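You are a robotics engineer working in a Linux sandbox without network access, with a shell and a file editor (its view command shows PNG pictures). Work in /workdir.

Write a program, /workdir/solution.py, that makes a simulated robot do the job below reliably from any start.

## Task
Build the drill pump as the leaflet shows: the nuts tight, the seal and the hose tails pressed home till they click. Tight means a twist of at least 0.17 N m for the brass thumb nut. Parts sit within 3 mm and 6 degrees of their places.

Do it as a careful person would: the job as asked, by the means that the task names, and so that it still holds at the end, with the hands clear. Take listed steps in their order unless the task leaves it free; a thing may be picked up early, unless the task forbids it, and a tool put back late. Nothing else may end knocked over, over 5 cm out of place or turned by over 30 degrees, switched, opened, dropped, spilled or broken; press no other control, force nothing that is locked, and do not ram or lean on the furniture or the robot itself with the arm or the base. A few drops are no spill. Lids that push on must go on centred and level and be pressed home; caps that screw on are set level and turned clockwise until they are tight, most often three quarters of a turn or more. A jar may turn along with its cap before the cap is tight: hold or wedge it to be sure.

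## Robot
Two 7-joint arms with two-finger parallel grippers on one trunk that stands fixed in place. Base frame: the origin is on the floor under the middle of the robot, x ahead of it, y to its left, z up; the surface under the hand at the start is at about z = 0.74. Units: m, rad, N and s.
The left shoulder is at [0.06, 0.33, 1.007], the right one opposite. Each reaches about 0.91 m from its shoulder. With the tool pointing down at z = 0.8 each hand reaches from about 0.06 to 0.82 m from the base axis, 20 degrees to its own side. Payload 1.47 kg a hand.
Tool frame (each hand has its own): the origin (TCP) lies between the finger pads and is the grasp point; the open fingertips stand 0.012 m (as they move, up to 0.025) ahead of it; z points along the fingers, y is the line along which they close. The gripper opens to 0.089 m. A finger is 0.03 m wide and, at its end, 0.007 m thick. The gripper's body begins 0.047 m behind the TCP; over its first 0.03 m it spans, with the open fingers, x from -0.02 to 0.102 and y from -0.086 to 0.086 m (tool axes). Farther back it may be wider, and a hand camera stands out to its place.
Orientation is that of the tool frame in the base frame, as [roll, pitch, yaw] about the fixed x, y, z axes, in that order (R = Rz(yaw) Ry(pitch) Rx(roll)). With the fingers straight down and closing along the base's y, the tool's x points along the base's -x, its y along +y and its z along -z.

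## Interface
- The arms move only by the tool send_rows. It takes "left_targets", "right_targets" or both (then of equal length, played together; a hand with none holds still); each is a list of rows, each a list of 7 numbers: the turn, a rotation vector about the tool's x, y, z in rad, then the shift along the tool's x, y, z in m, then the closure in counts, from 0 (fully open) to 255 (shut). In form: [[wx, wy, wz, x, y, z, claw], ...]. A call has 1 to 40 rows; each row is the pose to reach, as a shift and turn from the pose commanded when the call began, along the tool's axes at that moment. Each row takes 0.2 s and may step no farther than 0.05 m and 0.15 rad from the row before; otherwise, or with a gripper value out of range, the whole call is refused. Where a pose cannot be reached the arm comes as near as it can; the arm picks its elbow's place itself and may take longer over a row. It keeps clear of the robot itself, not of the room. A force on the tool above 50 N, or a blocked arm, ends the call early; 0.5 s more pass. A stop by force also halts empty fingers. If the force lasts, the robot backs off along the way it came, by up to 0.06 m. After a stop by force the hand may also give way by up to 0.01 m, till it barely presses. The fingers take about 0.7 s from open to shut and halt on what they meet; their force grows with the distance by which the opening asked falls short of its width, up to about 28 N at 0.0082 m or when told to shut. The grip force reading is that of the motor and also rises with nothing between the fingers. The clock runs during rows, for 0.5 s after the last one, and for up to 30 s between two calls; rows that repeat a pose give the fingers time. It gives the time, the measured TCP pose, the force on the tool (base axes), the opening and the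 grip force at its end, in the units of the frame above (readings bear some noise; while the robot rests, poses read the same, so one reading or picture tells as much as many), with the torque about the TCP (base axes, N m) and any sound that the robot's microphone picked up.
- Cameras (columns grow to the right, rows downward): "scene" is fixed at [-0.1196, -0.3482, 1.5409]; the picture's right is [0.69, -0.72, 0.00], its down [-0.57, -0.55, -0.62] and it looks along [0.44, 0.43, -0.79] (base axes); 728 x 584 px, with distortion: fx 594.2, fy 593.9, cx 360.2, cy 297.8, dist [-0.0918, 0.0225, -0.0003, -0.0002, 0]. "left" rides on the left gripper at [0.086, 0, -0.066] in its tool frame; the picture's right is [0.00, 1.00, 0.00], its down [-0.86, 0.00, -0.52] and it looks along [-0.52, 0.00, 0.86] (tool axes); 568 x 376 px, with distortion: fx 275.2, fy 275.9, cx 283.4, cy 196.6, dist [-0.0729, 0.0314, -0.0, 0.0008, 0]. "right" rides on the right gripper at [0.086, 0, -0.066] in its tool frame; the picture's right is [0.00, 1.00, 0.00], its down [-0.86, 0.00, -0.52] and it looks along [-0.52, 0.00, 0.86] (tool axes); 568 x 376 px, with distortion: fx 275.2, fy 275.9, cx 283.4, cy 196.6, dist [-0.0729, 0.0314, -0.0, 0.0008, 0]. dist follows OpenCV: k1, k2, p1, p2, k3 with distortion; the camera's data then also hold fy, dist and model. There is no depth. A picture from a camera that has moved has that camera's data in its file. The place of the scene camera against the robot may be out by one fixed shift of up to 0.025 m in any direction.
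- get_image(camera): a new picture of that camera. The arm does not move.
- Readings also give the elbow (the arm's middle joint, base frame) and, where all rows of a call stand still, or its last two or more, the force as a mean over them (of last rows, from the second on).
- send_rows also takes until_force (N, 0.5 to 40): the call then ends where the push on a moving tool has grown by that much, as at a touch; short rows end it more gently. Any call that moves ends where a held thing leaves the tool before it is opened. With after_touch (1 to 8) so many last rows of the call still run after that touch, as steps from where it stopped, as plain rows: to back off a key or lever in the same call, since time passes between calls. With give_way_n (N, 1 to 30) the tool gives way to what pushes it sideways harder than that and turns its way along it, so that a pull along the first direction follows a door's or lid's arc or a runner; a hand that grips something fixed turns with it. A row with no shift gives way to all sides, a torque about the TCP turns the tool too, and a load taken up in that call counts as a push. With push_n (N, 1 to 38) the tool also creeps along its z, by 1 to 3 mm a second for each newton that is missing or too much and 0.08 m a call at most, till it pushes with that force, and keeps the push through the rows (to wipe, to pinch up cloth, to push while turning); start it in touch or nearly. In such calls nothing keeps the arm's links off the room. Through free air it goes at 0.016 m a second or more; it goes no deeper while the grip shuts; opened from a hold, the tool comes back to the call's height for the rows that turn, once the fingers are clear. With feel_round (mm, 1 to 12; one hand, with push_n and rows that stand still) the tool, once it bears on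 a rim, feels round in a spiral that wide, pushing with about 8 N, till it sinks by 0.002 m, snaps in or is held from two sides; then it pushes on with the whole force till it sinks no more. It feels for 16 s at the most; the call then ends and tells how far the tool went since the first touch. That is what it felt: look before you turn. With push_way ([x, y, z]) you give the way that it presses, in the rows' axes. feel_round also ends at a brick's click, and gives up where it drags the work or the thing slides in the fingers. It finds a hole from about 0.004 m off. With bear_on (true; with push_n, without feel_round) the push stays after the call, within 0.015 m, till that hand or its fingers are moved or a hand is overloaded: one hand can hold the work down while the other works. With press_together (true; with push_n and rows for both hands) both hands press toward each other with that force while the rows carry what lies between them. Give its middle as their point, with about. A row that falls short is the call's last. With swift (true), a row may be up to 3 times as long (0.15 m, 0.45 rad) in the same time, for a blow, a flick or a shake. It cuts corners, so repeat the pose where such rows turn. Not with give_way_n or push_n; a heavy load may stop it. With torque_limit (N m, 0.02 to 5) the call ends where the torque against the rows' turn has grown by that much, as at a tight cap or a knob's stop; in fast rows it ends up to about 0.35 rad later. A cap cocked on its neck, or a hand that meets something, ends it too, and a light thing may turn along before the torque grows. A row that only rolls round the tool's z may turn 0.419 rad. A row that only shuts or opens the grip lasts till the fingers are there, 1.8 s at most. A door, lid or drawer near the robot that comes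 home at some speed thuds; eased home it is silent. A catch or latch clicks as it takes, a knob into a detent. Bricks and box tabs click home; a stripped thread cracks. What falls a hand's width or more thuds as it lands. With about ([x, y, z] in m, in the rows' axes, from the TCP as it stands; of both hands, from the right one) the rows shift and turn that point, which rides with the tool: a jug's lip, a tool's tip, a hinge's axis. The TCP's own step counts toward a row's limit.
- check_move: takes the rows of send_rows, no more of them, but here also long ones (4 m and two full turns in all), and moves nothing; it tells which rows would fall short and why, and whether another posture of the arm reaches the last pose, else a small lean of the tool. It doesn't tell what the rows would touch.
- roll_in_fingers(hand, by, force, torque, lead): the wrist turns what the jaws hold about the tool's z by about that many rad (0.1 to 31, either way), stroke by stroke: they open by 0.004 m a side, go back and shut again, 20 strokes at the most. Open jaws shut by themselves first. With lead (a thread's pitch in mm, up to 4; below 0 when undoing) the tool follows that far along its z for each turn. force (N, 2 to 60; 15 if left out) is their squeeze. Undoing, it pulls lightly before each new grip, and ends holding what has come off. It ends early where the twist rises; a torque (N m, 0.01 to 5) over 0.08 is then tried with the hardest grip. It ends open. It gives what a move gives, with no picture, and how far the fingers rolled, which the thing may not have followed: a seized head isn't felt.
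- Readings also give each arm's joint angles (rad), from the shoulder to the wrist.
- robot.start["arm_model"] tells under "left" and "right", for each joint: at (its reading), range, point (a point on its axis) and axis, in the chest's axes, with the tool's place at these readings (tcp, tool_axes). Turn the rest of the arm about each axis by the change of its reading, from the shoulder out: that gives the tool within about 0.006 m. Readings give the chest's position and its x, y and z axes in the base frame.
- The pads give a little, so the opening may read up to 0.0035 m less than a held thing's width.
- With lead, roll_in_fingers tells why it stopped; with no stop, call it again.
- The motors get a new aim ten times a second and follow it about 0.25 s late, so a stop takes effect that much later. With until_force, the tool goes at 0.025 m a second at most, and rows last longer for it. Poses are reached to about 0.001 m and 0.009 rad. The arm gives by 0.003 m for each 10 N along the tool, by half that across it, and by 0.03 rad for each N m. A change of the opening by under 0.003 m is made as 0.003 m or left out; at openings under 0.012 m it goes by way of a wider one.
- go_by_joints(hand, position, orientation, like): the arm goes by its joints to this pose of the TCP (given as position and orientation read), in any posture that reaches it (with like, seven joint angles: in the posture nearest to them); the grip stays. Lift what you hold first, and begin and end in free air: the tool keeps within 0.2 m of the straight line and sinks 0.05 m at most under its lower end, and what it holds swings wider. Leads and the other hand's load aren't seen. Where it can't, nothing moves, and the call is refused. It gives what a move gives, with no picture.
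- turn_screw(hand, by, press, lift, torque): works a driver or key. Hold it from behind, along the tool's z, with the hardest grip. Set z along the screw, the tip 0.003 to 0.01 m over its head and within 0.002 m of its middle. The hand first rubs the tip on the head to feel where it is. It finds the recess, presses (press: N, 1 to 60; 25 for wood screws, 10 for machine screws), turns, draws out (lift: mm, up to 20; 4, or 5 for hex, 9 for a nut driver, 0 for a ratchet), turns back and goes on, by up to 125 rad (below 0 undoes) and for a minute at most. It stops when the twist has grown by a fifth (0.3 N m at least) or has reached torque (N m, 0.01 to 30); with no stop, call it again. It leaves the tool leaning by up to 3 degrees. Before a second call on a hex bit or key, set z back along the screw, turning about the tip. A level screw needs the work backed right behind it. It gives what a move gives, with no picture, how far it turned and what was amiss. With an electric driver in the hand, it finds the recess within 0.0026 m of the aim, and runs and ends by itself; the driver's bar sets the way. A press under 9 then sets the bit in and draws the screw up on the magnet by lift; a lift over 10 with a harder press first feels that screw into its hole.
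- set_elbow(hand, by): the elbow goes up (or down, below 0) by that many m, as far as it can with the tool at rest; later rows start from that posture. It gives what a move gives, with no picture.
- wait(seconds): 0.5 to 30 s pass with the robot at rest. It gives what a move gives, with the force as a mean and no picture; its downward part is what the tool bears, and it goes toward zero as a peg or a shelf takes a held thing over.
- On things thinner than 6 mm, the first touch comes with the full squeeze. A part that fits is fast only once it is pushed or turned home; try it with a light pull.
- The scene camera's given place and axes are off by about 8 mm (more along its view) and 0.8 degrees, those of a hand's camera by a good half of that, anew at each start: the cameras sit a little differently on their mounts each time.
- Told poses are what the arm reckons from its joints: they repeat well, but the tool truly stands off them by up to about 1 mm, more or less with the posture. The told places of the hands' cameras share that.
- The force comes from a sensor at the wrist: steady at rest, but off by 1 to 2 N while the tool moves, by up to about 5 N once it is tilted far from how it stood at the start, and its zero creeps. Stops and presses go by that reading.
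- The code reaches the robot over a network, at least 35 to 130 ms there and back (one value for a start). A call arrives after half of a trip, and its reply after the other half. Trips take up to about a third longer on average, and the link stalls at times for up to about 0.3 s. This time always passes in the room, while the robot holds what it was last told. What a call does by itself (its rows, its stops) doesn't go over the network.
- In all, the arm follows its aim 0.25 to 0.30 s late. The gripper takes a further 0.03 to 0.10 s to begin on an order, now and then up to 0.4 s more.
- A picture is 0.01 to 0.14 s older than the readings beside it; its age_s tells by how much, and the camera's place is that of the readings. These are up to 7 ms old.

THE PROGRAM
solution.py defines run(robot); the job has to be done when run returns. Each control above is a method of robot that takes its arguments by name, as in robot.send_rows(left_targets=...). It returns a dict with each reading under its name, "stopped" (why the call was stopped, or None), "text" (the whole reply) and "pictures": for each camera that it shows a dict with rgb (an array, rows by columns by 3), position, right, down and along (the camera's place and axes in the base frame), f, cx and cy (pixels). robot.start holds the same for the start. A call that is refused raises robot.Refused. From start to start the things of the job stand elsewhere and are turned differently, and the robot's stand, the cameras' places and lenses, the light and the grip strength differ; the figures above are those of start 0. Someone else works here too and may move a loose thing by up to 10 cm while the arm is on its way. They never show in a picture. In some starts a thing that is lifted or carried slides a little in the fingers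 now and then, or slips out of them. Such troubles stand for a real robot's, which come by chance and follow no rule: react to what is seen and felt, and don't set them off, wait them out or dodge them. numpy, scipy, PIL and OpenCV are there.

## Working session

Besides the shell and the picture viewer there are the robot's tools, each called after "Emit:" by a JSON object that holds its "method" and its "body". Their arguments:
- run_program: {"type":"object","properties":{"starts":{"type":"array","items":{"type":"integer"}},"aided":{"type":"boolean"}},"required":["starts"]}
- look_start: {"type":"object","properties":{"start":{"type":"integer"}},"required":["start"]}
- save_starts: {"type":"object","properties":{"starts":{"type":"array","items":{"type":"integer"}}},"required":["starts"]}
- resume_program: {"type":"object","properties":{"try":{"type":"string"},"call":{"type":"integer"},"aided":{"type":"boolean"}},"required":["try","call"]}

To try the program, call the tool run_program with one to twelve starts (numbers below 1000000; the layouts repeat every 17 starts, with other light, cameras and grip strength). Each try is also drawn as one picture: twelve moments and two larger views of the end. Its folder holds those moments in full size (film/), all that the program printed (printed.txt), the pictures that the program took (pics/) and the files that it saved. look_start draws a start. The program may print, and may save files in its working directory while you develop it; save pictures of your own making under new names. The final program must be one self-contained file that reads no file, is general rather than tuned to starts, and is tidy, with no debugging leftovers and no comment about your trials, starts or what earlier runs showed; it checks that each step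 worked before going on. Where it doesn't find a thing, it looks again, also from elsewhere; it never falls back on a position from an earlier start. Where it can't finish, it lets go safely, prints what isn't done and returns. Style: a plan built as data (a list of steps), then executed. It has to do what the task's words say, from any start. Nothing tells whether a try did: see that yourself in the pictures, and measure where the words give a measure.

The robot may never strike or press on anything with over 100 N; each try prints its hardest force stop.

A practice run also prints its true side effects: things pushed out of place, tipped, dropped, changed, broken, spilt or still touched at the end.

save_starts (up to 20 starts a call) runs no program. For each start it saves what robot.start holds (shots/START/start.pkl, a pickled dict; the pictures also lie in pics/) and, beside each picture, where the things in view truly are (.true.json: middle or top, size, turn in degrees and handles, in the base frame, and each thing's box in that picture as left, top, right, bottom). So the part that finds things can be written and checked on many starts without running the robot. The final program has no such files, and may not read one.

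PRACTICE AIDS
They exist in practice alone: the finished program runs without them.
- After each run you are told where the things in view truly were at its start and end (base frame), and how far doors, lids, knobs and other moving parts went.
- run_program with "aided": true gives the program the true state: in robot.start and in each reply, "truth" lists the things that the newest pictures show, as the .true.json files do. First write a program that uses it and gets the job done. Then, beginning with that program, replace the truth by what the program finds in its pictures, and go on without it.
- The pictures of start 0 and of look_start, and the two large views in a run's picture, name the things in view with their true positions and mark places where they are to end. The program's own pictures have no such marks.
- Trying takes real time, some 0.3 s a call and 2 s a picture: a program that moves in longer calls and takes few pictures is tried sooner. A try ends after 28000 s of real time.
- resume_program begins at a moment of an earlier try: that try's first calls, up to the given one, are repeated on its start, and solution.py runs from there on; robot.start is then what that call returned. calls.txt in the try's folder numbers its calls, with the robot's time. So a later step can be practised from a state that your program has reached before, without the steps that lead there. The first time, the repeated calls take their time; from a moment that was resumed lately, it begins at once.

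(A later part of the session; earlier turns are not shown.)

```bash
cd /workdir && wc -l src/* && cat src/00_head* src/10_shapes* src/20_vision*
```

```text
   85 src/00_head.py
  220 src/10_shapes.py
  253 src/20_vision.py
  165 src/30_arm.py
   88 src/40_parts.py
  224 src/50_scene.py
  170 src/60_planner.py
  335 src/70_job.py
 1540 total
"""Builds the drill pump: rotor, vanes, gasket, cover, nuts, seal, hose tails.

Lengths are in mm, poses are 4 x 4 matrices in the base frame.  Things are found
by fitting the outlines of their models to the pictures of the hand cameras.
"""
from collections import namedtuple
from contextlib import suppress
from functools import cached_property, lru_cache
from itertools import islice, product
from operator import attrgetter

import cv2
import numpy as np
from numpy.linalg import inv, norm
from scipy import ndimage
from scipy.spatial.transform import Rotation

X, Y, Z = np.eye(3)


class Trouble(Exception):
    """Something did not work, but may at another try."""


# ---------------------------------------------------------------- poses

def frame(rotation=np.eye(3), position=(0, 0, 0)):
    pose = np.eye(4)
    pose[:3, :3], pose[:3, 3] = rotation, position
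    return pose


def shift(x=0.0, y=0.0, z=0.0):
    return frame(position=(x, y, z))


def rotation_by(vector):
    return Rotation.from_rotvec(vector).as_matrix()


def rotation_vector(matrix):
    return Rotation.from_matrix(matrix[..., :3, :3]).as_rotvec()


def turn(axis, degrees):
    return frame(rotation_by(axis * np.radians(degrees)))


def about(point, motion):
    """A motion about the origin, made about a point instead."""
    return shift(*point) @ motion @ shift(*-np.array(point))


def squared_up(matrix):
    """The rotation nearest to a matrix of rounded readings."""
    return Rotation.from_matrix(np.array(matrix)).as_matrix()


def placed(pose, points):
    """Points of a pose's own frame in the outer frame; takes a stack of poses too."""
    return points @ np.swapaxes(pose[..., :3, :3], -1, -2) + pose[..., None, :3, 3]


def unit(vectors):
    return vectors / (norm(vectors, axis=-1, keepdims=True) + 1e-12)


def polar(radius, degrees):
    return radius * np.cos(np.radians(degrees)), radius * np.sin(np.radians(degrees))


def angle_between(a, b):
    return np.degrees(np.arccos(np.clip(np.sum(a * b, axis=-1), -1, 1)))


def swing(a, b):
    """The shortest rotation vector that takes direction a to direction b."""
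    return unit(np.cross(a, b)) * np.radians(angle_between(a, b))


def pointing(yaw, lean=0.0):
    """The tool pointing down, its camera towards the robot at yaw 0 and lowered by a lean above 0."""
    return turn(Z, yaw) @ turn(Y, 180 - lean)


# ---------------------------------------------------------------- shapes

Solid = namedtuple("Solid", "centre half is_round bore bore_at bevel")


def post(radius, z0, z1, at=(0, 0), bore=0.0, bore_at=None, bevel=0.0):
    return Solid((*at, (z0 + z1) / 2), (radius, radius, (z1 - z0) / 2), True, bore, bore_at or at, bevel)


def block(x0, x1, y0, y1, z0, z1, bore=0.0, bore_at=None, bevel=0.0):
    """A box; its bevel rounds the upright corners."""
    centre = ((x0 + x1) / 2, (y0 + y1) / 2, (z0 + z1) / 2)
    return Solid(centre, (abs(x1 - x0) / 2, abs(y1 - y0) / 2, abs(z1 - z0) / 2), False, bore,
                 bore_at or centre[:2], bevel)


def ring(radius, z, at=(0, 0)):
    """Points of a level circle, each followed by its direction."""
    count = int(max(12, min(2.5 * radius, 30 + radius)))
    c, s = polar(1.0, (np.arange(count) + 0.5) * 360 / count)
    return np.stack([at[0] + radius * c, at[1] + radius * s, z + 0 * c, -s, c, 0 * c], 1)


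def stretch(a, b, trim=0.0):
    """Points of a straight edge, each followed by its direction."""
    a, way = np.array(a, float), np.subtract(b, a)
    length = norm(way) - 2 * trim
    count = int(max(1, min(length / 2.5, 15 + length / 15)))
    along = trim + length * (np.arange(count) + 0.5) / count
    return np.hstack([a + along[:, None] * unit(way), np.tile(unit(way), (count, 1))])


def solid_edges(solid):
    (x, y, z), (a, b, c) = solid.centre, solid.half
    corners = [(x - a, y - b), (x + a, y - b), (x + a, y + b), (x - a, y + b)]
    edges = []
    for level in (z - c, z + c):
        if solid.is_round:
            edges.append(ring(a - solid.bevel, level, (x, y)))
        else:
            edges += [stretch((*p, level), (*q, level), solid.bevel)
                      for p, q in zip(corners, corners[1:] + corners[:1])]
        if solid.bore:
            edges.append(ring(solid.bore, level, solid.bore_at))
    if not solid.is_round and not solid.bevel and c > 4:
        edges += [stretch((*p, z - c), (*p, z + c)) for p in corners]
    edges = np.vstack(edges)
    return edges[norm(edges[:, :2] - solid.bore_at, axis=1) > solid.bore - 0.1]


def solid_corners(solid):
    """Points whose hull is the solid."""
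    if solid.is_round:
        outline = np.transpose(polar(1.0, np.arange(0, 360, 15)))
    else:
        outline = list(product((-1, 1), repeat=2))
    return np.array([(*p, z) for p in outline for z in (-1, 1)]) * solid.half + solid.centre


def solid_core(solid):
    """Points well inside the solid's material."""
    if solid.is_round:
        return ring((solid.half[0] + solid.bore) / 2, solid.centre[2], solid.centre[:2])[::2, :3]
    return np.array(list(product((-0.6, 0, 0.6), repeat=3))) * solid.half + solid.centre


def skin(solids, spacing):
    """Points all over the solids' faces."""
    points = []
    for solid in solids:
        grid = np.array(list(product(*[np.linspace(-1, 1, 2 + int(2 * half / spacing)) for half in solid.half])))
        grid = grid[abs(grid).max(1) == 1]
        if solid.is_round:
            grid[:, :2] /= np.maximum(1, norm(grid[:, :2], axis=1, keepdims=True))
        points.append(grid * solid.half + solid.centre)
    return np.vstack(points)


def slab_span(start, way, half):
    """Where rays enter and leave the space between two faces."""
    way = np.where(abs(way) < 1e-9, 1e-9, way)
    return -start / way - half / abs(way), -start / way + half / abs(way)


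def circle_span(start, way, radius):
    """Where rays enter and leave an upright cylinder; a miss leaves before it enters."""
    speed = np.sum(way ** 2, -1) + 1e-12
    middle = -np.sum(start * way, -1) / speed
    square = middle ** 2 - (np.sum(start ** 2, -1) - radius ** 2) / speed
    half = np.sign(square) * np.sqrt(abs(square))
    return middle - half, middle + half


class Shape:
    """Cylinders and boxes along z, with the edges that a picture of them shows."""

    def __init__(self, solids, marks=()):
        self.solids = solids
        self.centre, self.half, self.is_round, self.bore, self.bore_at, _ = map(np.array, zip(*solids))
        self.hulls = [solid_corners(solid) for solid in solids]
        self.corners = np.vstack(self.hulls)
        self.middle = (self.corners.min(0) + self.corners.max(0)) / 2
        self.radius = norm(self.corners - self.middle, axis=1).max()
        self.core = np.vstack([solid_core(solid) for solid in solids])
        edges = [solid_edges(solid) for solid in solids]
        self.edges = np.vstack([own[~np.delete(self.holds(own[:, :3], 0.3), k, 1).any(1)]
                                for k, own in enumerate(edges)] + list(marks))

    def holds(self, points, margin):
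        """For each point and each solid: whether the point lies within the margin of it."""
        local = points[..., None, :] - self.centre
        inside = (abs(local) < self.half + margin).all(-1)
        inside &= ~self.is_round | (norm(local[..., :2], axis=-1) < self.half[:, 0] + margin)
        return inside & (norm(points[..., None, :2] - self.bore_at, axis=-1) > self.bore - max(margin, 1e-6))

    def outline(self, eye):
        """The edges, and the flanks of the cylinders as seen from the eye."""
        flanks = []
        for (x, y, z), (radius, _, height) in zip(self.centre[self.is_round], self.half[self.is_round]):
            distance = np.hypot(eye[0] - x, eye[1] - y)
            if height > 2 and distance > 1.3 * radius:
                bearing = np.degrees(np.arctan2(eye[1] - y, eye[0] - x))
                for side in (-1, 1):
                    dx, dy = polar(radius, bearing + side * np.degrees(np.arccos(radius / distance)))
                    flanks.append(stretch((x + dx, y + dy, z - height), (x + dx, y + dy, z + height), 0.7))
        return np.vstack([self.edges] + flanks)

    def hides(self, eye, points, margin):
        """Whether the shape, grown by the margin, stands between the eye and each point."""
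        start, way = eye - self.centre, (points - eye)[:, None]
        enter, leave = slab_span(start, way, self.half + margin)
        first, last = circle_span(start[:, :2], way[..., :2], self.half[:, 0] + margin)
        enter = np.maximum(enter.max(-1), np.where(self.is_round, first, 0).clip(0))
        leave = np.minimum(leave.min(-1), np.where(self.is_round, last, 1).clip(None, 1))
        first, last = circle_span(eye[:2] - self.bore_at, way[..., :2], self.bore - margin)
        return ((enter < leave) & ~((self.bore > 0) & (first <= enter) & (leave <= last))).any(1)


STUDS = [polar(46, bearing) for bearing in (0, 120, 240)]
PORTS = [(0, 76), (0, -76)]
RACK = [shift(-100, y) for y in (115, 160, 205, 250)]        # the slots of the vanes' rack, on the board
TABLE, RAILS = -12.0, 10.0          # the tops of the table and of the gasket's rails, from the board's
THREAD = 6.0                        # how far a nut is screwed down

BODY = Shape([block(-58, 60, -95, 95, 0, 5.3, bevel=11), post(43, 5.3, 14, bore=5.2),
              post(43, 14, 40, bore=32, bore_at=(-3, 0))]
             + [post(11, 5.3, 40, at) for at in STUDS] + [post(3, 40, 64, at, bevel=1) for at in STUDS]
             + [post(15, 5.3, 40, at, bore=7.15) for at in PORTS]
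             + [block(-15, 15, y / 2, y, 5.3, 40, bore=7.15, bore_at=(0, y), bevel=0.1) for _, y in PORTS],
             [ring(3.4, 5.3, at) for at in product((-44, 46), (-80, 80))])
BOARD = Shape([block(-165, 165, -290, 290, TABLE, 0, bevel=8), block(-41, 11, 124, 176, 0, 12, bore=5.2, bevel=3),
               block(-120, -80, 95, 270, 0, 9, bevel=3)]
              + [block(-48, -12, y - 18, y + 18, 0, 14, bore=7.75, bevel=3) for y in (-150, -230)]
              + [block(30, 140, y - 4, y + 4, 0, RAILS, bevel=1) for y in (-185, -225)])
ROTOR = Shape([post(5, 0, 7, bevel=1), post(28, 7, 33), post(5, 33, 79, bevel=1.3)],
              [stretch(*placed(turn(Z, bearing), np.array([(10, y, 33), (27, y, 33)])))
               for bearing in (0, 90, 180, 270) for y in (-3.3, 3.3)])
VANE = Shape([block(-9, 9, -2.5, 2.5, 0, 24)])
GASKET = Shape([post(43, 0, 3, bore=35)] + [post(11, 0, 3, at, bore=3.5) for at in STUDS])
COVER = Shape([post(43, 0, 7, bore=5.85), post(13.5, 7, 22, bore=5.85)]
              + [post(11, 0, 7, at, bore=3.5) for at in STUDS])
NUT = Shape([post(7, 0, 7, bore=3.3, bevel=0.3), post(11.8, 7, 18, bore=3.3, bevel=0.3)])
SEAL = Shape([post(17.2, 0, 7, bore=13.5), post(17.2, 7, 13, bore=6.1)])
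TAIL = Shape([post(7, 0, 12, bore=4, bevel=0.7), post(12.3, 12, 25, bore=4, bevel=0.5),
              post(6.8, 25, 50, bore=4, bevel=1.2)])

# The room beyond the board's ends and back that is left to the tub, the shirts and the leaning leaflets.
SURROUNDINGS = Shape([block(-92, 280, 323, 600, TABLE, 74), block(-70, 280, 350, 600, TABLE, 135),
                      block(-175, 280, -600, -318, TABLE, 60)]
                     + [block(275 + 0.36 * z, 700, -600, 600, TABLE, z + 50) for z in range(0, 250, 50)])
SHOULDER = Shape([post(100, -400, 400)])

HAND = [block(-22, 22, -52, 52, -77, -47), block(-37, 37, -52, 52, -150, -77), block(-55, -37, -30, 30, -118, -80),
        block(66, 108, -21, 21, -100, -58), block(37, 87, -15, 15, -125, -85), post(45, -210, -150)]
WIDEST = 88.9
CAMERA = np.array([86.4, 0, -66.4])         # a hand's camera and its line of sight, in the tool's frame
SIGHT = np.array([-0.5173, 0, 0.8558])


def fingertips(opening):
    """How far the fingertips stand ahead of the TCP."""
    return np.sqrt(55 ** 2 - (opening / 2 - 9) ** 2) - 30.04


@lru_cache(maxsize=None)
def fingers(opening):
    tip, face = fingertips(opening), opening / 2
    links = [(15, 0, 7, 0, 39), (13, 0, 13, 10, 52), (7, 8, 30, 45, 68), (7, 25, 50, 60, 85)]
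    return Shape([block(-x, x, side * (face + y0), side * (face + y1), tip - z1, tip - z0)
                  for x, y0, y1, z0, z1 in links for side in (-1, 1)])


@lru_cache(maxsize=None)
def gripper_points(narrow, wide):
    """Close-set points on the fingers' ends and wide-set ones on the rest, between two openings."""
    both = fingers(narrow).solids, fingers(wide).solids
    return (skin([solid for solids in both for solid in solids[:4]], 5.5),
            skin([solid for solids in both for solid in solids[4:]] + HAND, 13))


class Thing:
    """A shape at a pose."""

    def __init__(self, shape, pose):
        self.shape, self.pose = shape, pose

    @property
    def middle(self):
        return placed(self.pose, self.shape.middle[None])[0]

    def hides(self, eye, points, margin):
        local = placed(inv(self.pose), np.vstack([eye, points]))
        rays, towards = unit(local[1:] - local[0]), self.shape.middle - local[0]
        near = norm(np.cross(rays, towards), axis=1) < self.shape.radius + margin
        hidden = np.zeros(len(points), bool)
        if near.any():
            hidden[near] = self.shape.hides(local[0], local[1:][near], margin)
        return hidden


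# ---------------------------------------------------------------- pictures

class View:
    """A picture of a hand's camera, taken at rest."""

    def __init__(self, picture, arm):
        self.arm, self.picture = arm, picture
        axes = squared_up([picture["right"], picture["down"], picture["along"]]).T
        self.told = frame(axes, 1000 * np.array(picture["position"]))
        self.image = cv2.GaussianBlur(picture["rgb"].astype(np.float32), (0, 0), 0.6)
        self.fingers = Thing(fingers(round(arm.width)), arm.pose)
        self.mount = np.eye(4)          # what the arm was off by in this posture
        self.clear = self.beside([self.fingers])

    @property
    def pose(self):
        return self.told @ self.arm.mount @ self.mount

    def lens(self, local):
        """Pixels of points given in the camera's frame."""
        picture = self.picture
        k1, k2, p1, p2, k3 = picture["dist"]
        x, y = np.clip(local[:, :2] / np.maximum(local[:, 2:], 1), -1.5, 1.5).T
        r = x * x + y * y
        gain = 1 + r * (k1 + r * (k2 + r * k3))
        return np.stack([picture["f"] * (x * gain + 2 * p1 * x * y + p2 * (r + 2 * x * x)) + picture["cx"],
                         picture["fy"] * (y * gain + p1 * (r + 2 * y * y) + 2 * p2 * x * y) + picture["cy"]], 1)

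    def pixels(self, points):
        return self.lens(placed(inv(self.pose), points))

    def at(self, image, pixels):
        """An image's values at the pixels; those outside it read its border."""
        return image[np.clip(np.rint(pixels[..., 1]).astype(int), 0, image.shape[0] - 1),
                     np.clip(np.rint(pixels[..., 0]).astype(int), 0, image.shape[1] - 1)]

    def beside(self, things):
        """An image that is true away from the things and from the picture's border."""
        mask = np.zeros(self.image.shape[:2], np.uint8)
        mask[2:-2, 2:-2] = 1
        for thing in things:
            for hull in thing.shape.hulls:
                cv2.fillConvexPoly(mask, cv2.convexHull(self.pixels(placed(thing.pose, hull)).astype(np.int32)), 0)
        return cv2.erode(mask, np.ones((7, 7), np.uint8)) > 0

    def shows(self, points, others=()):
        """Whether each point is in the picture, with neither the fingers nor other things in front of it."""
        shown = self.at(self.clear, self.pixels(points))
        for thing in others:
            shown[shown] = ~thing.hides(self.pose[:3, 3], points[shown], -0.4)
        return shown

    def coloured(self, colour):
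        """An image of how well each pixel has a colour (0 to 1)."""
        return colour(*np.moveaxis(self.image * self.arm.white_balance.astype(np.float32) + 4, 2, 0))

    def share(self, colour, points):
        """How well the picture has a colour at the points."""
        return self.at(self.coloured(colour), self.pixels(points)).mean()

    @cached_property
    def grain(self):
        """An image of complex numbers: the edges' strength (up to 1) at twice the angle of their normal."""
        slope = cv2.Sobel(self.image, -1, 1, 0) / 8 + 1j * cv2.Sobel(self.image, -1, 0, 1) / 8
        return ndimage.gaussian_filter(np.sum(slope ** 2, 2) / (np.sum(abs(slope) ** 2, 2) + 60), 1.0)

    def outline(self, thing, others):
        """A thing's edge points that should show here: in its frame, as pixels, and the edges' normals."""
        eye = (inv(thing.pose) @ self.pose)[:3, 3]
        edges = thing.shape.outline(eye)
        edges = edges[~thing.shape.hides(eye, edges[:, :3], -0.3)]
        edges = edges[self.shows(placed(thing.pose, edges[:, :3]), others)]
        pixels = self.pixels(placed(thing.pose, edges[:, :3]))
        along = unit(self.pixels(placed(thing.pose, edges[:, :3] + 0.1 * edges[:, 3:])) - pixels)
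        return edges[:, :3], pixels, along[:, ::-1] * (-1, 1)

    def nearest_edges(self, pixels, normals, reach):
        """How far along each normal the likeliest edge lies, and how clear it is (0 to 1)."""
        if not len(pixels):
            return np.zeros(0), np.zeros(0)
        steps = np.arange(-reach - 1, reach + 1.01, 0.5)
        spots = pixels[:, None] + steps[:, None] * normals[:, None]
        aside = (normals[:, ::-1] * (-1, 1))[:, None]
        profile = sum(cv2.remap(self.image, (spots + k * aside).astype(np.float32), None, cv2.INTER_CUBIC)
                      for k in (-1, 0, 1)) / 3
        slope, steps = norm(profile[:, 2:] - profile[:, :-2], axis=2), steps[2:-2]
        before, here, after = slope[:, :-2], slope[:, 1:-1], slope[:, 2:]
        peaks = here * ((here >= before) & (here >= after))
        best = np.arange(len(pixels)), np.argmax(np.sqrt(peaks) * np.exp(-0.5 * (steps / reach) ** 2), 1)
        bend = np.minimum(before[best] - 2 * here[best] + after[best], -1e-6)
        offsets = steps[best[1]] + 0.25 * np.clip((before[best] - after[best]) / bend, -2, 2)
        return offsets, np.clip(peaks[best] / 6 - 0.5, 0, 1)


def moved_by(thing, step, axes):
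    """The thing's pose after a shift and a turn about its middle, both given along the axes."""
    middle = thing.middle
    return frame(rotation_by(axes @ step[3:]), middle + axes @ step[:3]) @ shift(*-middle) @ thing.pose


def slack(level=20.0, upward=20.0, tilt=30.0, spin=30.0):
    """How far a fit may doubt a pose: shifts in mm and turns in degrees."""
    return np.r_[level, level, upward, np.radians([tilt, tilt, spin])]


def fit(things, views, others, reaches, doubt, axes=np.eye(3), cameras=(), camera_doubt=slack(6, 6, 1, 1)):
    """Moves the things, and the mounts of some arms or views, until the outlines lie on the pictures' edges."""
    doubt = np.r_[np.tile(doubt, len(things)), np.tile(camera_doubt, len(cameras))]
    total = np.zeros(len(doubt))
    for reach in reaches:
        slopes, offsets, clarity = [], [], []
        for (k, thing), view in product(enumerate(things), views):
            points, pixels, normals = view.outline(thing, [t for t in others if t is not thing])
            found = view.nearest_edges(pixels, normals, reach)
            points = placed(thing.pose, points)
            local = placed(inv(view.pose), points)
            by_local = np.stack([np.sum((view.lens(local + 0.1 * axis) - pixels) * normals, 1) / 0.1
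                                 for axis in np.eye(3)], 1)
            by_base = by_local @ view.pose[:3, :3].T
            rows = np.zeros((len(points), len(total) // 6, 6))
            rows[:, k] = np.hstack([by_base @ axes, np.cross(points - thing.middle, by_base) @ axes])
            for place, camera in enumerate(cameras, len(things)):
                if camera in (view, view.arm):
                    rows[:, place] = -np.hstack([by_local, np.cross(local, by_local)])
            slopes.append(rows.reshape(len(points), len(total)))
            offsets.append(found[0])
            clarity.append(found[1])
        slopes, offsets, clarity = map(np.concatenate, (slopes, offsets, clarity))
        step = np.zeros(len(total))
        for scale in np.array([4, 2, 1, 1, 1]) * max(0.3, reach / 6):
            weighted = slopes.T * clarity / (1 + ((offsets - slopes @ step) / scale) ** 2)
            step = np.linalg.solve(weighted @ slopes + np.diag(doubt ** -2), weighted @ offsets - total / doubt ** 2)
        total += step
        for thing, own in zip(things, step.reshape(-1, 6)):
            thing.pose = moved_by(thing, own, axes)
        for camera, own in zip(cameras, step.reshape(-1, 6)[len(things):]):
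            camera.mount = camera.mount @ frame(rotation_by(own[3:]), own[:3])


def agreement(thing, views, others):
    """The share of a thing's outline that the pictures bear out; lines that run one way only count for half."""
    ways = np.array(polar(1.0, np.arange(0, 180, 22.5)))
    borne = count = 0
    for view in views:
        _, pixels, normals = view.outline(thing, [t for t in others if t is not thing])
        offsets, clarity = view.nearest_edges(pixels, normals, 1.5)
        weights = (normals @ ways) ** 4
        shares = clarity / (1 + (offsets / 0.8) ** 4) @ weights / (weights.sum(0) + 0.5)
        borne, count = borne + len(pixels) * (shares.mean() + shares.min()) / 2, count + len(pixels)
    return borne / (count + 10)


def ramp(value, low, high):
    return np.clip((value - low) / (high - low), 0, 1)


def blue(r, g, b):
    return ramp(b / r, 1.02, 1.25)


def green(r, g, b):
    return ramp(g / np.maximum(r, b), 1.1, 1.3)


def red(r, g, b):
    return ramp(r / g, 1.5, 1.9) * ramp(b / g, 0.55, 0.75)


def brass(r, g, b):
    return np.maximum(ramp(b / g, 0.62, 0.42), ramp(g, 190, 230) * ramp(b / g, 0.95, 0.85)) * ramp(r / g, 0.8, 0.9)


def dark(r, g, b):
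    return np.maximum(ramp(b / r, 0.75, 0.9) * ramp(g, 125, 85), ramp(g, 55, 35)) * ramp(b / r, 1.5, 1.3)


def grey(r, g, b):
    return ramp(b / r, 0.65, 0.85)


def pale(r, g, b):
    return ramp(b / r, 0.85, 0.97) * ramp(b / r, 1.3, 1.15) * ramp(g, 120, 190)


BOARD_COLOUR = np.array([135.0, 105.0, 85.0])


def attitudes(tilts, spins=(0,)):
    """Ways for a thing to lie: every tilt towards all sides, with every spin about its own axis."""
    found = []
    for tilt in tilts:
        bearings = np.linspace(0, 360, 1 + int(22 * np.sin(np.radians(tilt))), endpoint=False)
        found += [turn(Z, bearing) @ turn(Y, tilt) @ turn(Z, spin) for bearing in bearings for spin in spins]
    return found


def likely_places(kind, views, alike, grid):
    """The points of a grid (heights, rows, columns) that show the kind's colour, those in a patch of its size first."""
    points = grid.reshape(-1, 3)
    votes, count = 0, 0.5
    for view in views:
        shown = view.shows(points)
        votes = votes + shown * view.at(view.coloured(kind.colour) * view.beside(alike), view.pixels(points))
        count = count + shown
    share = (votes / count).reshape(grid.shape[:3])
    cells = kind.shape.radius / norm(grid[0, 0, 1] - grid[0, 0, 0])
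    inner, outer = (ndimage.gaussian_filter(share, (0, size, size), mode="nearest").ravel()
                    for size in (cells / 2.5, cells))
    patch = np.where(inner > 0.08, inner - 0.8 * outer, -1)
    while patch.max() > -1:
        place = points[patch.argmax()]
        patch[norm(points[:, :2] - place[:2], axis=1) < 1.1 * kind.shape.radius] = -1
        yield place


def resting(shape, attitude):
    """The pose of a shape that lies so on the plane z = 0, its middle over the origin."""
    corners, middle = placed(attitude, shape.corners), placed(attitude, shape.middle[None])[0]
    return shift(-middle[0], -middle[1], -corners[:, 2].min()) @ attitude


def lattice(span, step, heights=(0,)):
    steps = np.arange(-span, span + step / 2, step)
    return np.array(list(product(steps, steps, heights)))


def search(kind, views, others, poses, moves, doubt, axes=np.eye(3)):
    """Tries each pose with each move and fits the likeliest few; gives the best pose and its merit (0 to 1)."""
    middle = Thing(kind.shape, poses[0]).middle
    core = kind.shape.core[::1 + len(kind.shape.core) // 30]
    cues = [(view, cv2.blur(view.coloured(kind.colour), (3, 3)),
             view.pixels(middle + moves)[:, None] - view.pixels(middle[None])) for view in views]
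    guesses = []
    for pose in poses:
        score = np.zeros(len(moves))
        for view, colour, slides in cues:
            _, pixels, normals = view.outline(Thing(kind.shape, pose), [])
            every = slice(None, None, 1 + len(pixels) // 120)
            wanted = (normals[every, 0] - 1j * normals[every, 1]) ** 2
            score += (view.at(view.grain, pixels[every] + slides) @ wanted).real / (len(wanted) + 10)
            score += 0.4 * view.at(colour, view.pixels(placed(pose, core)) + slides).mean(1)
        guesses.append((score.max(), shift(*moves[score.argmax()]) @ pose))
    results = []
    for _, pose in sorted(guesses, key=lambda guess: -guess[0])[:4]:
        thing = Thing(kind.shape, pose)
        fit([thing], views, others, (4, 3, 2, 1.5), doubt, axes)
        points = placed(thing.pose, core)
        hue = np.concatenate([view.at(colour, view.pixels(points[view.shows(points, others)]))
                              for view, colour, _ in cues])
        results.append((thing.pose, agreement(thing, views, others) * min(1, 0.4 + hue.sum() / (len(hue) + 1))))
    return max(results, key=lambda result: result[1])
```

```bash
cd /workdir && cat src/30_arm* src/40_parts*
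```

```text
# ---------------------------------------------------------------- arms

class Chain:
    """The joint model of one arm.  Its third joint is kept at zero, with the elbow up."""

    FREE = [0, 1, 3, 4, 5]

    def __init__(self, start, hand):
        model, chest = start["arm_model"][hand], np.array(start["chest position"])
        self.rest, self.limits = np.array(model["at"]), np.array(model["range"])
        self.points = 1000 * (np.array(model["point"]) + chest)
        self.axes = unit(np.array(model["axis"]))
        self.tool = frame(squared_up(model["tool_axes"]).T, 1000 * (np.array(model["tcp"]) + chest))
        self.shoulder = self.points[0]

    def forward(self, angles):
        """Tool poses, and the joints' places and axes, for a stack of postures."""
        rotation, offset = np.eye(3), np.zeros((len(angles), 3))
        points, axes = [], []
        for point, axis, change in zip(self.points, self.axes, (angles - self.rest).T):
            points.append(rotation @ point + offset)
            rotation = rotation @ rotation_by(change[:, None] * axis)
            axes.append(rotation @ axis)
            offset = points[-1] - rotation @ point
        moved = np.tile(np.eye(4), (len(angles), 1, 1))
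        moved[:, :3, :3], moved[:, :3, 3] = rotation, offset
        return moved @ self.tool, np.stack(points, 1), np.stack(axes, 1)

    def solve(self, poses):
        """Postures for a stack of tool poses, and their room to the joint limits (below 0: out of reach)."""
        angles = np.tile([0, 0, 0, 2.0, 0, 1.15, 0], (len(poses), 1))
        wrist = poses[:, :3, 3] - 150 * poses[:, :3, 2] - self.shoulder
        angles[:, 0] = self.axes[0, 2] * np.arctan2(wrist[:, 1], wrist[:, 0])
        for _ in range(16):
            tool, points, axes = self.forward(angles)
            error = np.hstack([poses[:, :3, 3] - tool[:, :3, 3], 300 * (poses[:, :3, 2] - tool[:, :3, 2])])
            slopes = np.concatenate([np.cross(axes, tool[:, None, :3, 3] - points),
                                     300 * np.cross(axes, tool[:, None, :3, 2])], 2)[:, self.FREE]
            step = np.linalg.solve(slopes @ slopes.transpose(0, 2, 1) + 50 * np.eye(5),
                                   slopes @ error[..., None])[..., 0]
            angles[:, self.FREE] += step / np.maximum(1, 2 * abs(step).max(1, keepdims=True))
        angles[:, 6] = np.sum(axes[:, 6] * rotation_vector(poses @ inv(tool)), 1)
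        room = np.minimum(angles - self.limits[:, 0], self.limits[:, 1] - angles).min(1)
        return angles, np.where(norm(error, axis=1) < 2, room, -1)


class Arm:
    """One arm with its gripper and camera.  Its rows start from the pose last read."""

    ROW_SHIFT, ROW_TURN = 35.0, 0.13

    def __init__(self, robot, hand):
        self.robot, self.hand = robot, hand
        self.side = 1 if hand == "left" else -1
        self.chain = Chain(robot.start, hand)
        self.mount = np.eye(4)          # the camera's true pose in its told frame
        self.white_balance = np.ones(3)
        self.clicks = 0
        self.read(robot.start)
        self.opening = WIDEST

    def read(self, reply):
        self.reply = reply
        self.pose = frame(Rotation.from_euler("xyz", reply[self.hand + "_orientation"]).as_matrix(),
                          1000 * np.array(reply[self.hand + "_position"]))
        self.width = 1000 * reply[self.hand + "_gripper_width"]
        self.clicks += any(word in str(reply.get("heard")) for word in ("snap", "click"))

    def call(self, control, **arguments):
        try:
            self.read(control(**arguments))
        except self.robot.Refused as refusal:
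            raise Trouble(f"the {self.hand} arm was refused: {refusal}") from refusal

    def look(self):
        return View(self.robot.get_image(camera=self.hand)["pictures"][self.hand], self)

    def rows(self, *waypoints, stride=ROW_SHIFT):
        """Poses, a row apart, along the straight ways from the first waypoint to the last."""
        rows = []
        for start, end in zip(waypoints, waypoints[1:]):
            way, spin = end[:3, 3] - start[:3, 3], rotation_vector(inv(start) @ end)
            count = int(max(norm(way) / stride, norm(spin) / self.ROW_TURN)) + 1
            rows += [frame(start[:3, :3] @ rotation_by(spin * share), start[:3, 3] + way * share)
                     for share in np.arange(1, count + 1) / count]
        return rows

    def targets(self, poses):
        steps = inv(self.pose) @ np.array(poses)
        turns = rotation_vector(steps)
        for before, after in zip(turns, turns[1:]):
            if norm(after - before) > np.pi:        # on past half a turn
                after -= 2 * np.pi * unit(after)
        claw = int(np.clip(round((WIDEST - self.opening) / 0.3486), 0, 255))
        return {self.hand + "_targets": [row + [claw] for row in np.hstack([turns, steps[:, :3, 3] / 1000]).tolist()]}

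    def reaches(self, poses):
        """Whether the robot expects to get through the poses."""
        some = [poses[k] for k in np.unique(np.linspace(0, len(poses) - 1, 40).round().astype(int))]
        try:
            return "every row" in self.robot.check_move(**self.targets(some))["text"]
        except self.robot.Refused:
            return True

    def follow(self, poses, **options):
        """Plays the poses as rows; tells whether it got to the last one."""
        while poses:
            turned = norm(rotation_vector(inv(self.pose) @ np.array(poses[:40])), axis=1)
            count = np.argmax(np.r_[turned, np.pi] > 2.8)
            part, poses = poses[:count], poses[count:]
            self.call(self.robot.send_rows, **self.targets(part), **options)
            if self.reply["stopped"] or norm(self.pose[:3, 3] - part[-1][:3, 3]) > 12:
                return False
        return True

    def travel(self, rows):
        """Goes through free air and comes to rest."""
        if not self.follow(rows + rows[-1:] * 2):
            raise Trouble(f"the {self.hand} arm did not get through: {self.reply['stopped'] or 'out of reach'}")

    def go(self, pose):
        """Goes a short way, to within half a millimetre."""
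        for _ in range(3):
            error = inv(pose) @ self.pose
            if norm(error[:3, 3]) > 0.4 or norm(rotation_vector(error)) > 0.006:
                self.travel(self.rows(self.pose, pose))

    def go_over(self, pose):
        self.go(shift(z=self.pose[2, 3] - pose[2, 3]) @ pose)

    def rise(self, height):
        """Goes straight up to a height, also after a call that ends early."""
        goal = shift(z=height - self.pose[2, 3]) @ self.pose
        for _ in range(2):
            if self.pose[2, 3] < height - 5:
                self.follow(self.rows(self.pose, goal, goal, stride=15))

    def feel(self, pose, force, stride=5.0):
        """Goes slowly straight to a pose; tells whether it got there without meeting the force."""
        return self.follow(self.rows(self.pose, pose, stride=stride), until_force=force)

    def feel_round(self):
        """Searches for a hole below, and sinks into it."""
        self.follow([self.pose] * 2, feel_round=3, push_n=8, push_way=(-Z @ self.pose[:3, :3]).tolist())

    def set_opening(self, opening):
        if opening != self.opening:
            self.opening = opening
            self.follow([self.pose])

    def roll(self, torque):
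        """Screws down what is between the fingers; tells whether the twist rose to the torque."""
        self.call(self.robot.roll_in_fingers, hand=self.hand, by=31, force=15, torque=torque, lead=1)
        self.opening = self.width
        return "rose to the torque" in self.reply["text"]

    def swing_to(self, pose):
        """Goes by its joints, from high up to a pose high up."""
        angles, _ = self.chain.solve(pose[None])
        self.call(self.robot.go_by_joints, hand=self.hand, position=(pose[:3, 3] / 1000).tolist(),
                  orientation=Rotation.from_matrix(pose[:3, :3]).as_euler("xyz").tolist(), like=angles[0].tolist())
        if self.reply["stopped"] or norm(self.pose[:3, 3] - pose[:3, 3]) > 12:
            raise Trouble(f"the {self.hand} arm did not get through: {self.reply['stopped']}")


# ---------------------------------------------------------------- parts

ROUND = 24                          # the number of spins that are tried with a round part
LEANS = range(-135, 136, 15)
SIDES = (0, -6, 6, -11, 11)


class Hold:
    """Grips on one place of a part: a line along its z, from low to high, that lies between the pads.

    On a thin part the fingertips go deeper by up to a dip, until they touch what it lies on.
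    """

    def __init__(self, width, low, high, point, yaws=(0,), leans=LEANS, sides=SIDES, dip=0.0):
        self.width, self.opening, self.dip = width, width + 8, dip
        self.line = np.linspace((*point[:2], low), (*point[:2], high), 21)
        self.ways = [(shift(*point) @ pointing(yaw, lean) @ shift(-side, 0, depth - fingertips(width)),
                      0.5 * (lean / 45) ** 2 + abs(side) / 15)
                     for yaw, lean, side, depth in product(yaws, leans, sides, (0, 3, 6, 10))]

    def grips(self, shape, alikes):
        """Tool poses in the part's frame (ways, turns that leave the part alike), and each way's cost."""
        tip, length = fingertips(self.width), norm(self.line[-1] - self.line[0])
        ends, _ = gripper_points(self.width + 4, self.opening)
        poses, costs = [], []
        for pose, cost in self.ways:
            x, _, z = placed(inv(pose), self.line).T
            contact = length * np.mean((abs(x) < 15) & (z < tip + 0.01) & (z > tip - 35))
            if contact > min(5.0, 0.4 * length) and not shape.holds(placed(pose, ends), 0.8).any():
                poses.append(alikes @ pose)
                costs.append(cost + 1.5 * min(length, 20) / contact)
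        return np.array(poses), np.array(costs)


class Kind:
    """A kind of part: how it looks and may lie, how it is gripped, and how it goes into its seat.

    It is alike after 1 / folds of a turn.  Entry is its height over the seat when it meets the
    last rim on its way down, and release the height from which it is left to sink.
    """

    def __init__(self, name, count, shape, colour, folds, lies, holds=(), entry=0.0, release=1.0, rests=(),
                 is_reversible=False):
        self.name, self.count, self.shape, self.colour, self.folds = name, count, shape, colour, folds
        self.entry, self.release = entry, release
        self.lies = [resting(shape, attitude) for attitude in lies]
        self.rests = [np.eye(4)] + [resting(shape, turn(Z, yaw) @ attitude)
                                    for attitude in rests for yaw in range(-135, 136, 45)]
        ends = [np.eye(4)] + [about(shape.middle, turn(X, 180))] * is_reversible
        self.alikes = np.array([turn(Z, 360 * k / folds) @ end for end in ends for k in range(folds)])
        self.grips = {hold: hold.grips(shape, self.alikes) for hold in holds}

    def nearest_alike(self, pose, other):
        """The pose, turned as near to another as the symmetry allows."""
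        if self.folds == ROUND:
            return pose @ turn(Z, np.degrees(rotation_vector(inv(pose) @ other)[2]))
        return min(pose @ self.alikes, key=lambda alike: norm(alike[:3, :3] - other[:3, :3]))


class Part(Thing):
    def __init__(self, kind, pose):
        super().__init__(kind.shape, pose)
        self.kind, self.merit = kind, 0.0


BODY_KIND = Kind("pump body", 1, BODY, blue, 1, attitudes([0], range(0, 360, 6)))
ROTOR_KIND = Kind("rotor", 1, ROTOR, brass, 4, attitudes([0, 18, 38], [0, 30, 60]) + attitudes([90]),
                  [Hold(10.0, 35, 78, (0, 0, 55), range(0, 90, 15), range(-60, 61, 15), [0])], entry=7)
VANE_KIND = Kind("vane", 4, VANE, dark, 2,
                 [turn(Z, yaw) @ side for yaw in range(0, 180, 15) for side in (np.eye(4), turn(X, 90), turn(Y, 90))],
                 [Hold(5.0, 0, 24, (0, 0, 20), sides=[-3]),
                  Hold(18.0, 0, 24, (0, 2.5, 18.7), [90, 270], sides=[-11, 0, 11], dip=3)],
                 entry=24, release=12, rests=[turn(X, 90)], is_reversible=True)
GASKET_KIND = Kind("gasket", 1, GASKET, red, 3,
                   attitudes([0], range(0, 120, 8)) + attitudes([12], range(0, 120, 20)),
                   [Hold(10.6, 0, 3, (-37.3, 0, 1.5), [90, 270], [0], [0], dip=3.5)], entry=24, release=5)
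COVER_KIND = Kind("cover", 1, COVER, pale, 3,
                  attitudes([0], range(0, 120, 8)) + attitudes([13], range(0, 120, 20)),
                  [Hold(27.0, 7, 22, (0, 0, 15), range(0, 120, 15), range(-30, 31, 15), [0])], entry=21)
NUT_KIND = Kind("thumb nut", 3, NUT, brass, ROUND, attitudes([0, 33, 90, 180]),
                [Hold(24.0, 7, 18, (0, 0, 12.5))], entry=8, rests=[turn(Y, 90)])
SEAL_KIND = Kind("seal", 1, SEAL, dark, ROUND, attitudes([0, 33, 90, 180]),
                 [Hold(34.0, 0, 13, (0, 0, 8))], entry=7, rests=[turn(Y, 90)])
TAIL_KIND = Kind("hose tail", 2, TAIL, green, ROUND, attitudes([0, 90, 103]),
                 [Hold(13.4, 25, 50, (0, 0, 39))], entry=10, rests=[turn(Y, 90)])
KINDS = [ROTOR_KIND, COVER_KIND, GASKET_KIND, SEAL_KIND, TAIL_KIND, NUT_KIND, VANE_KIND]
```

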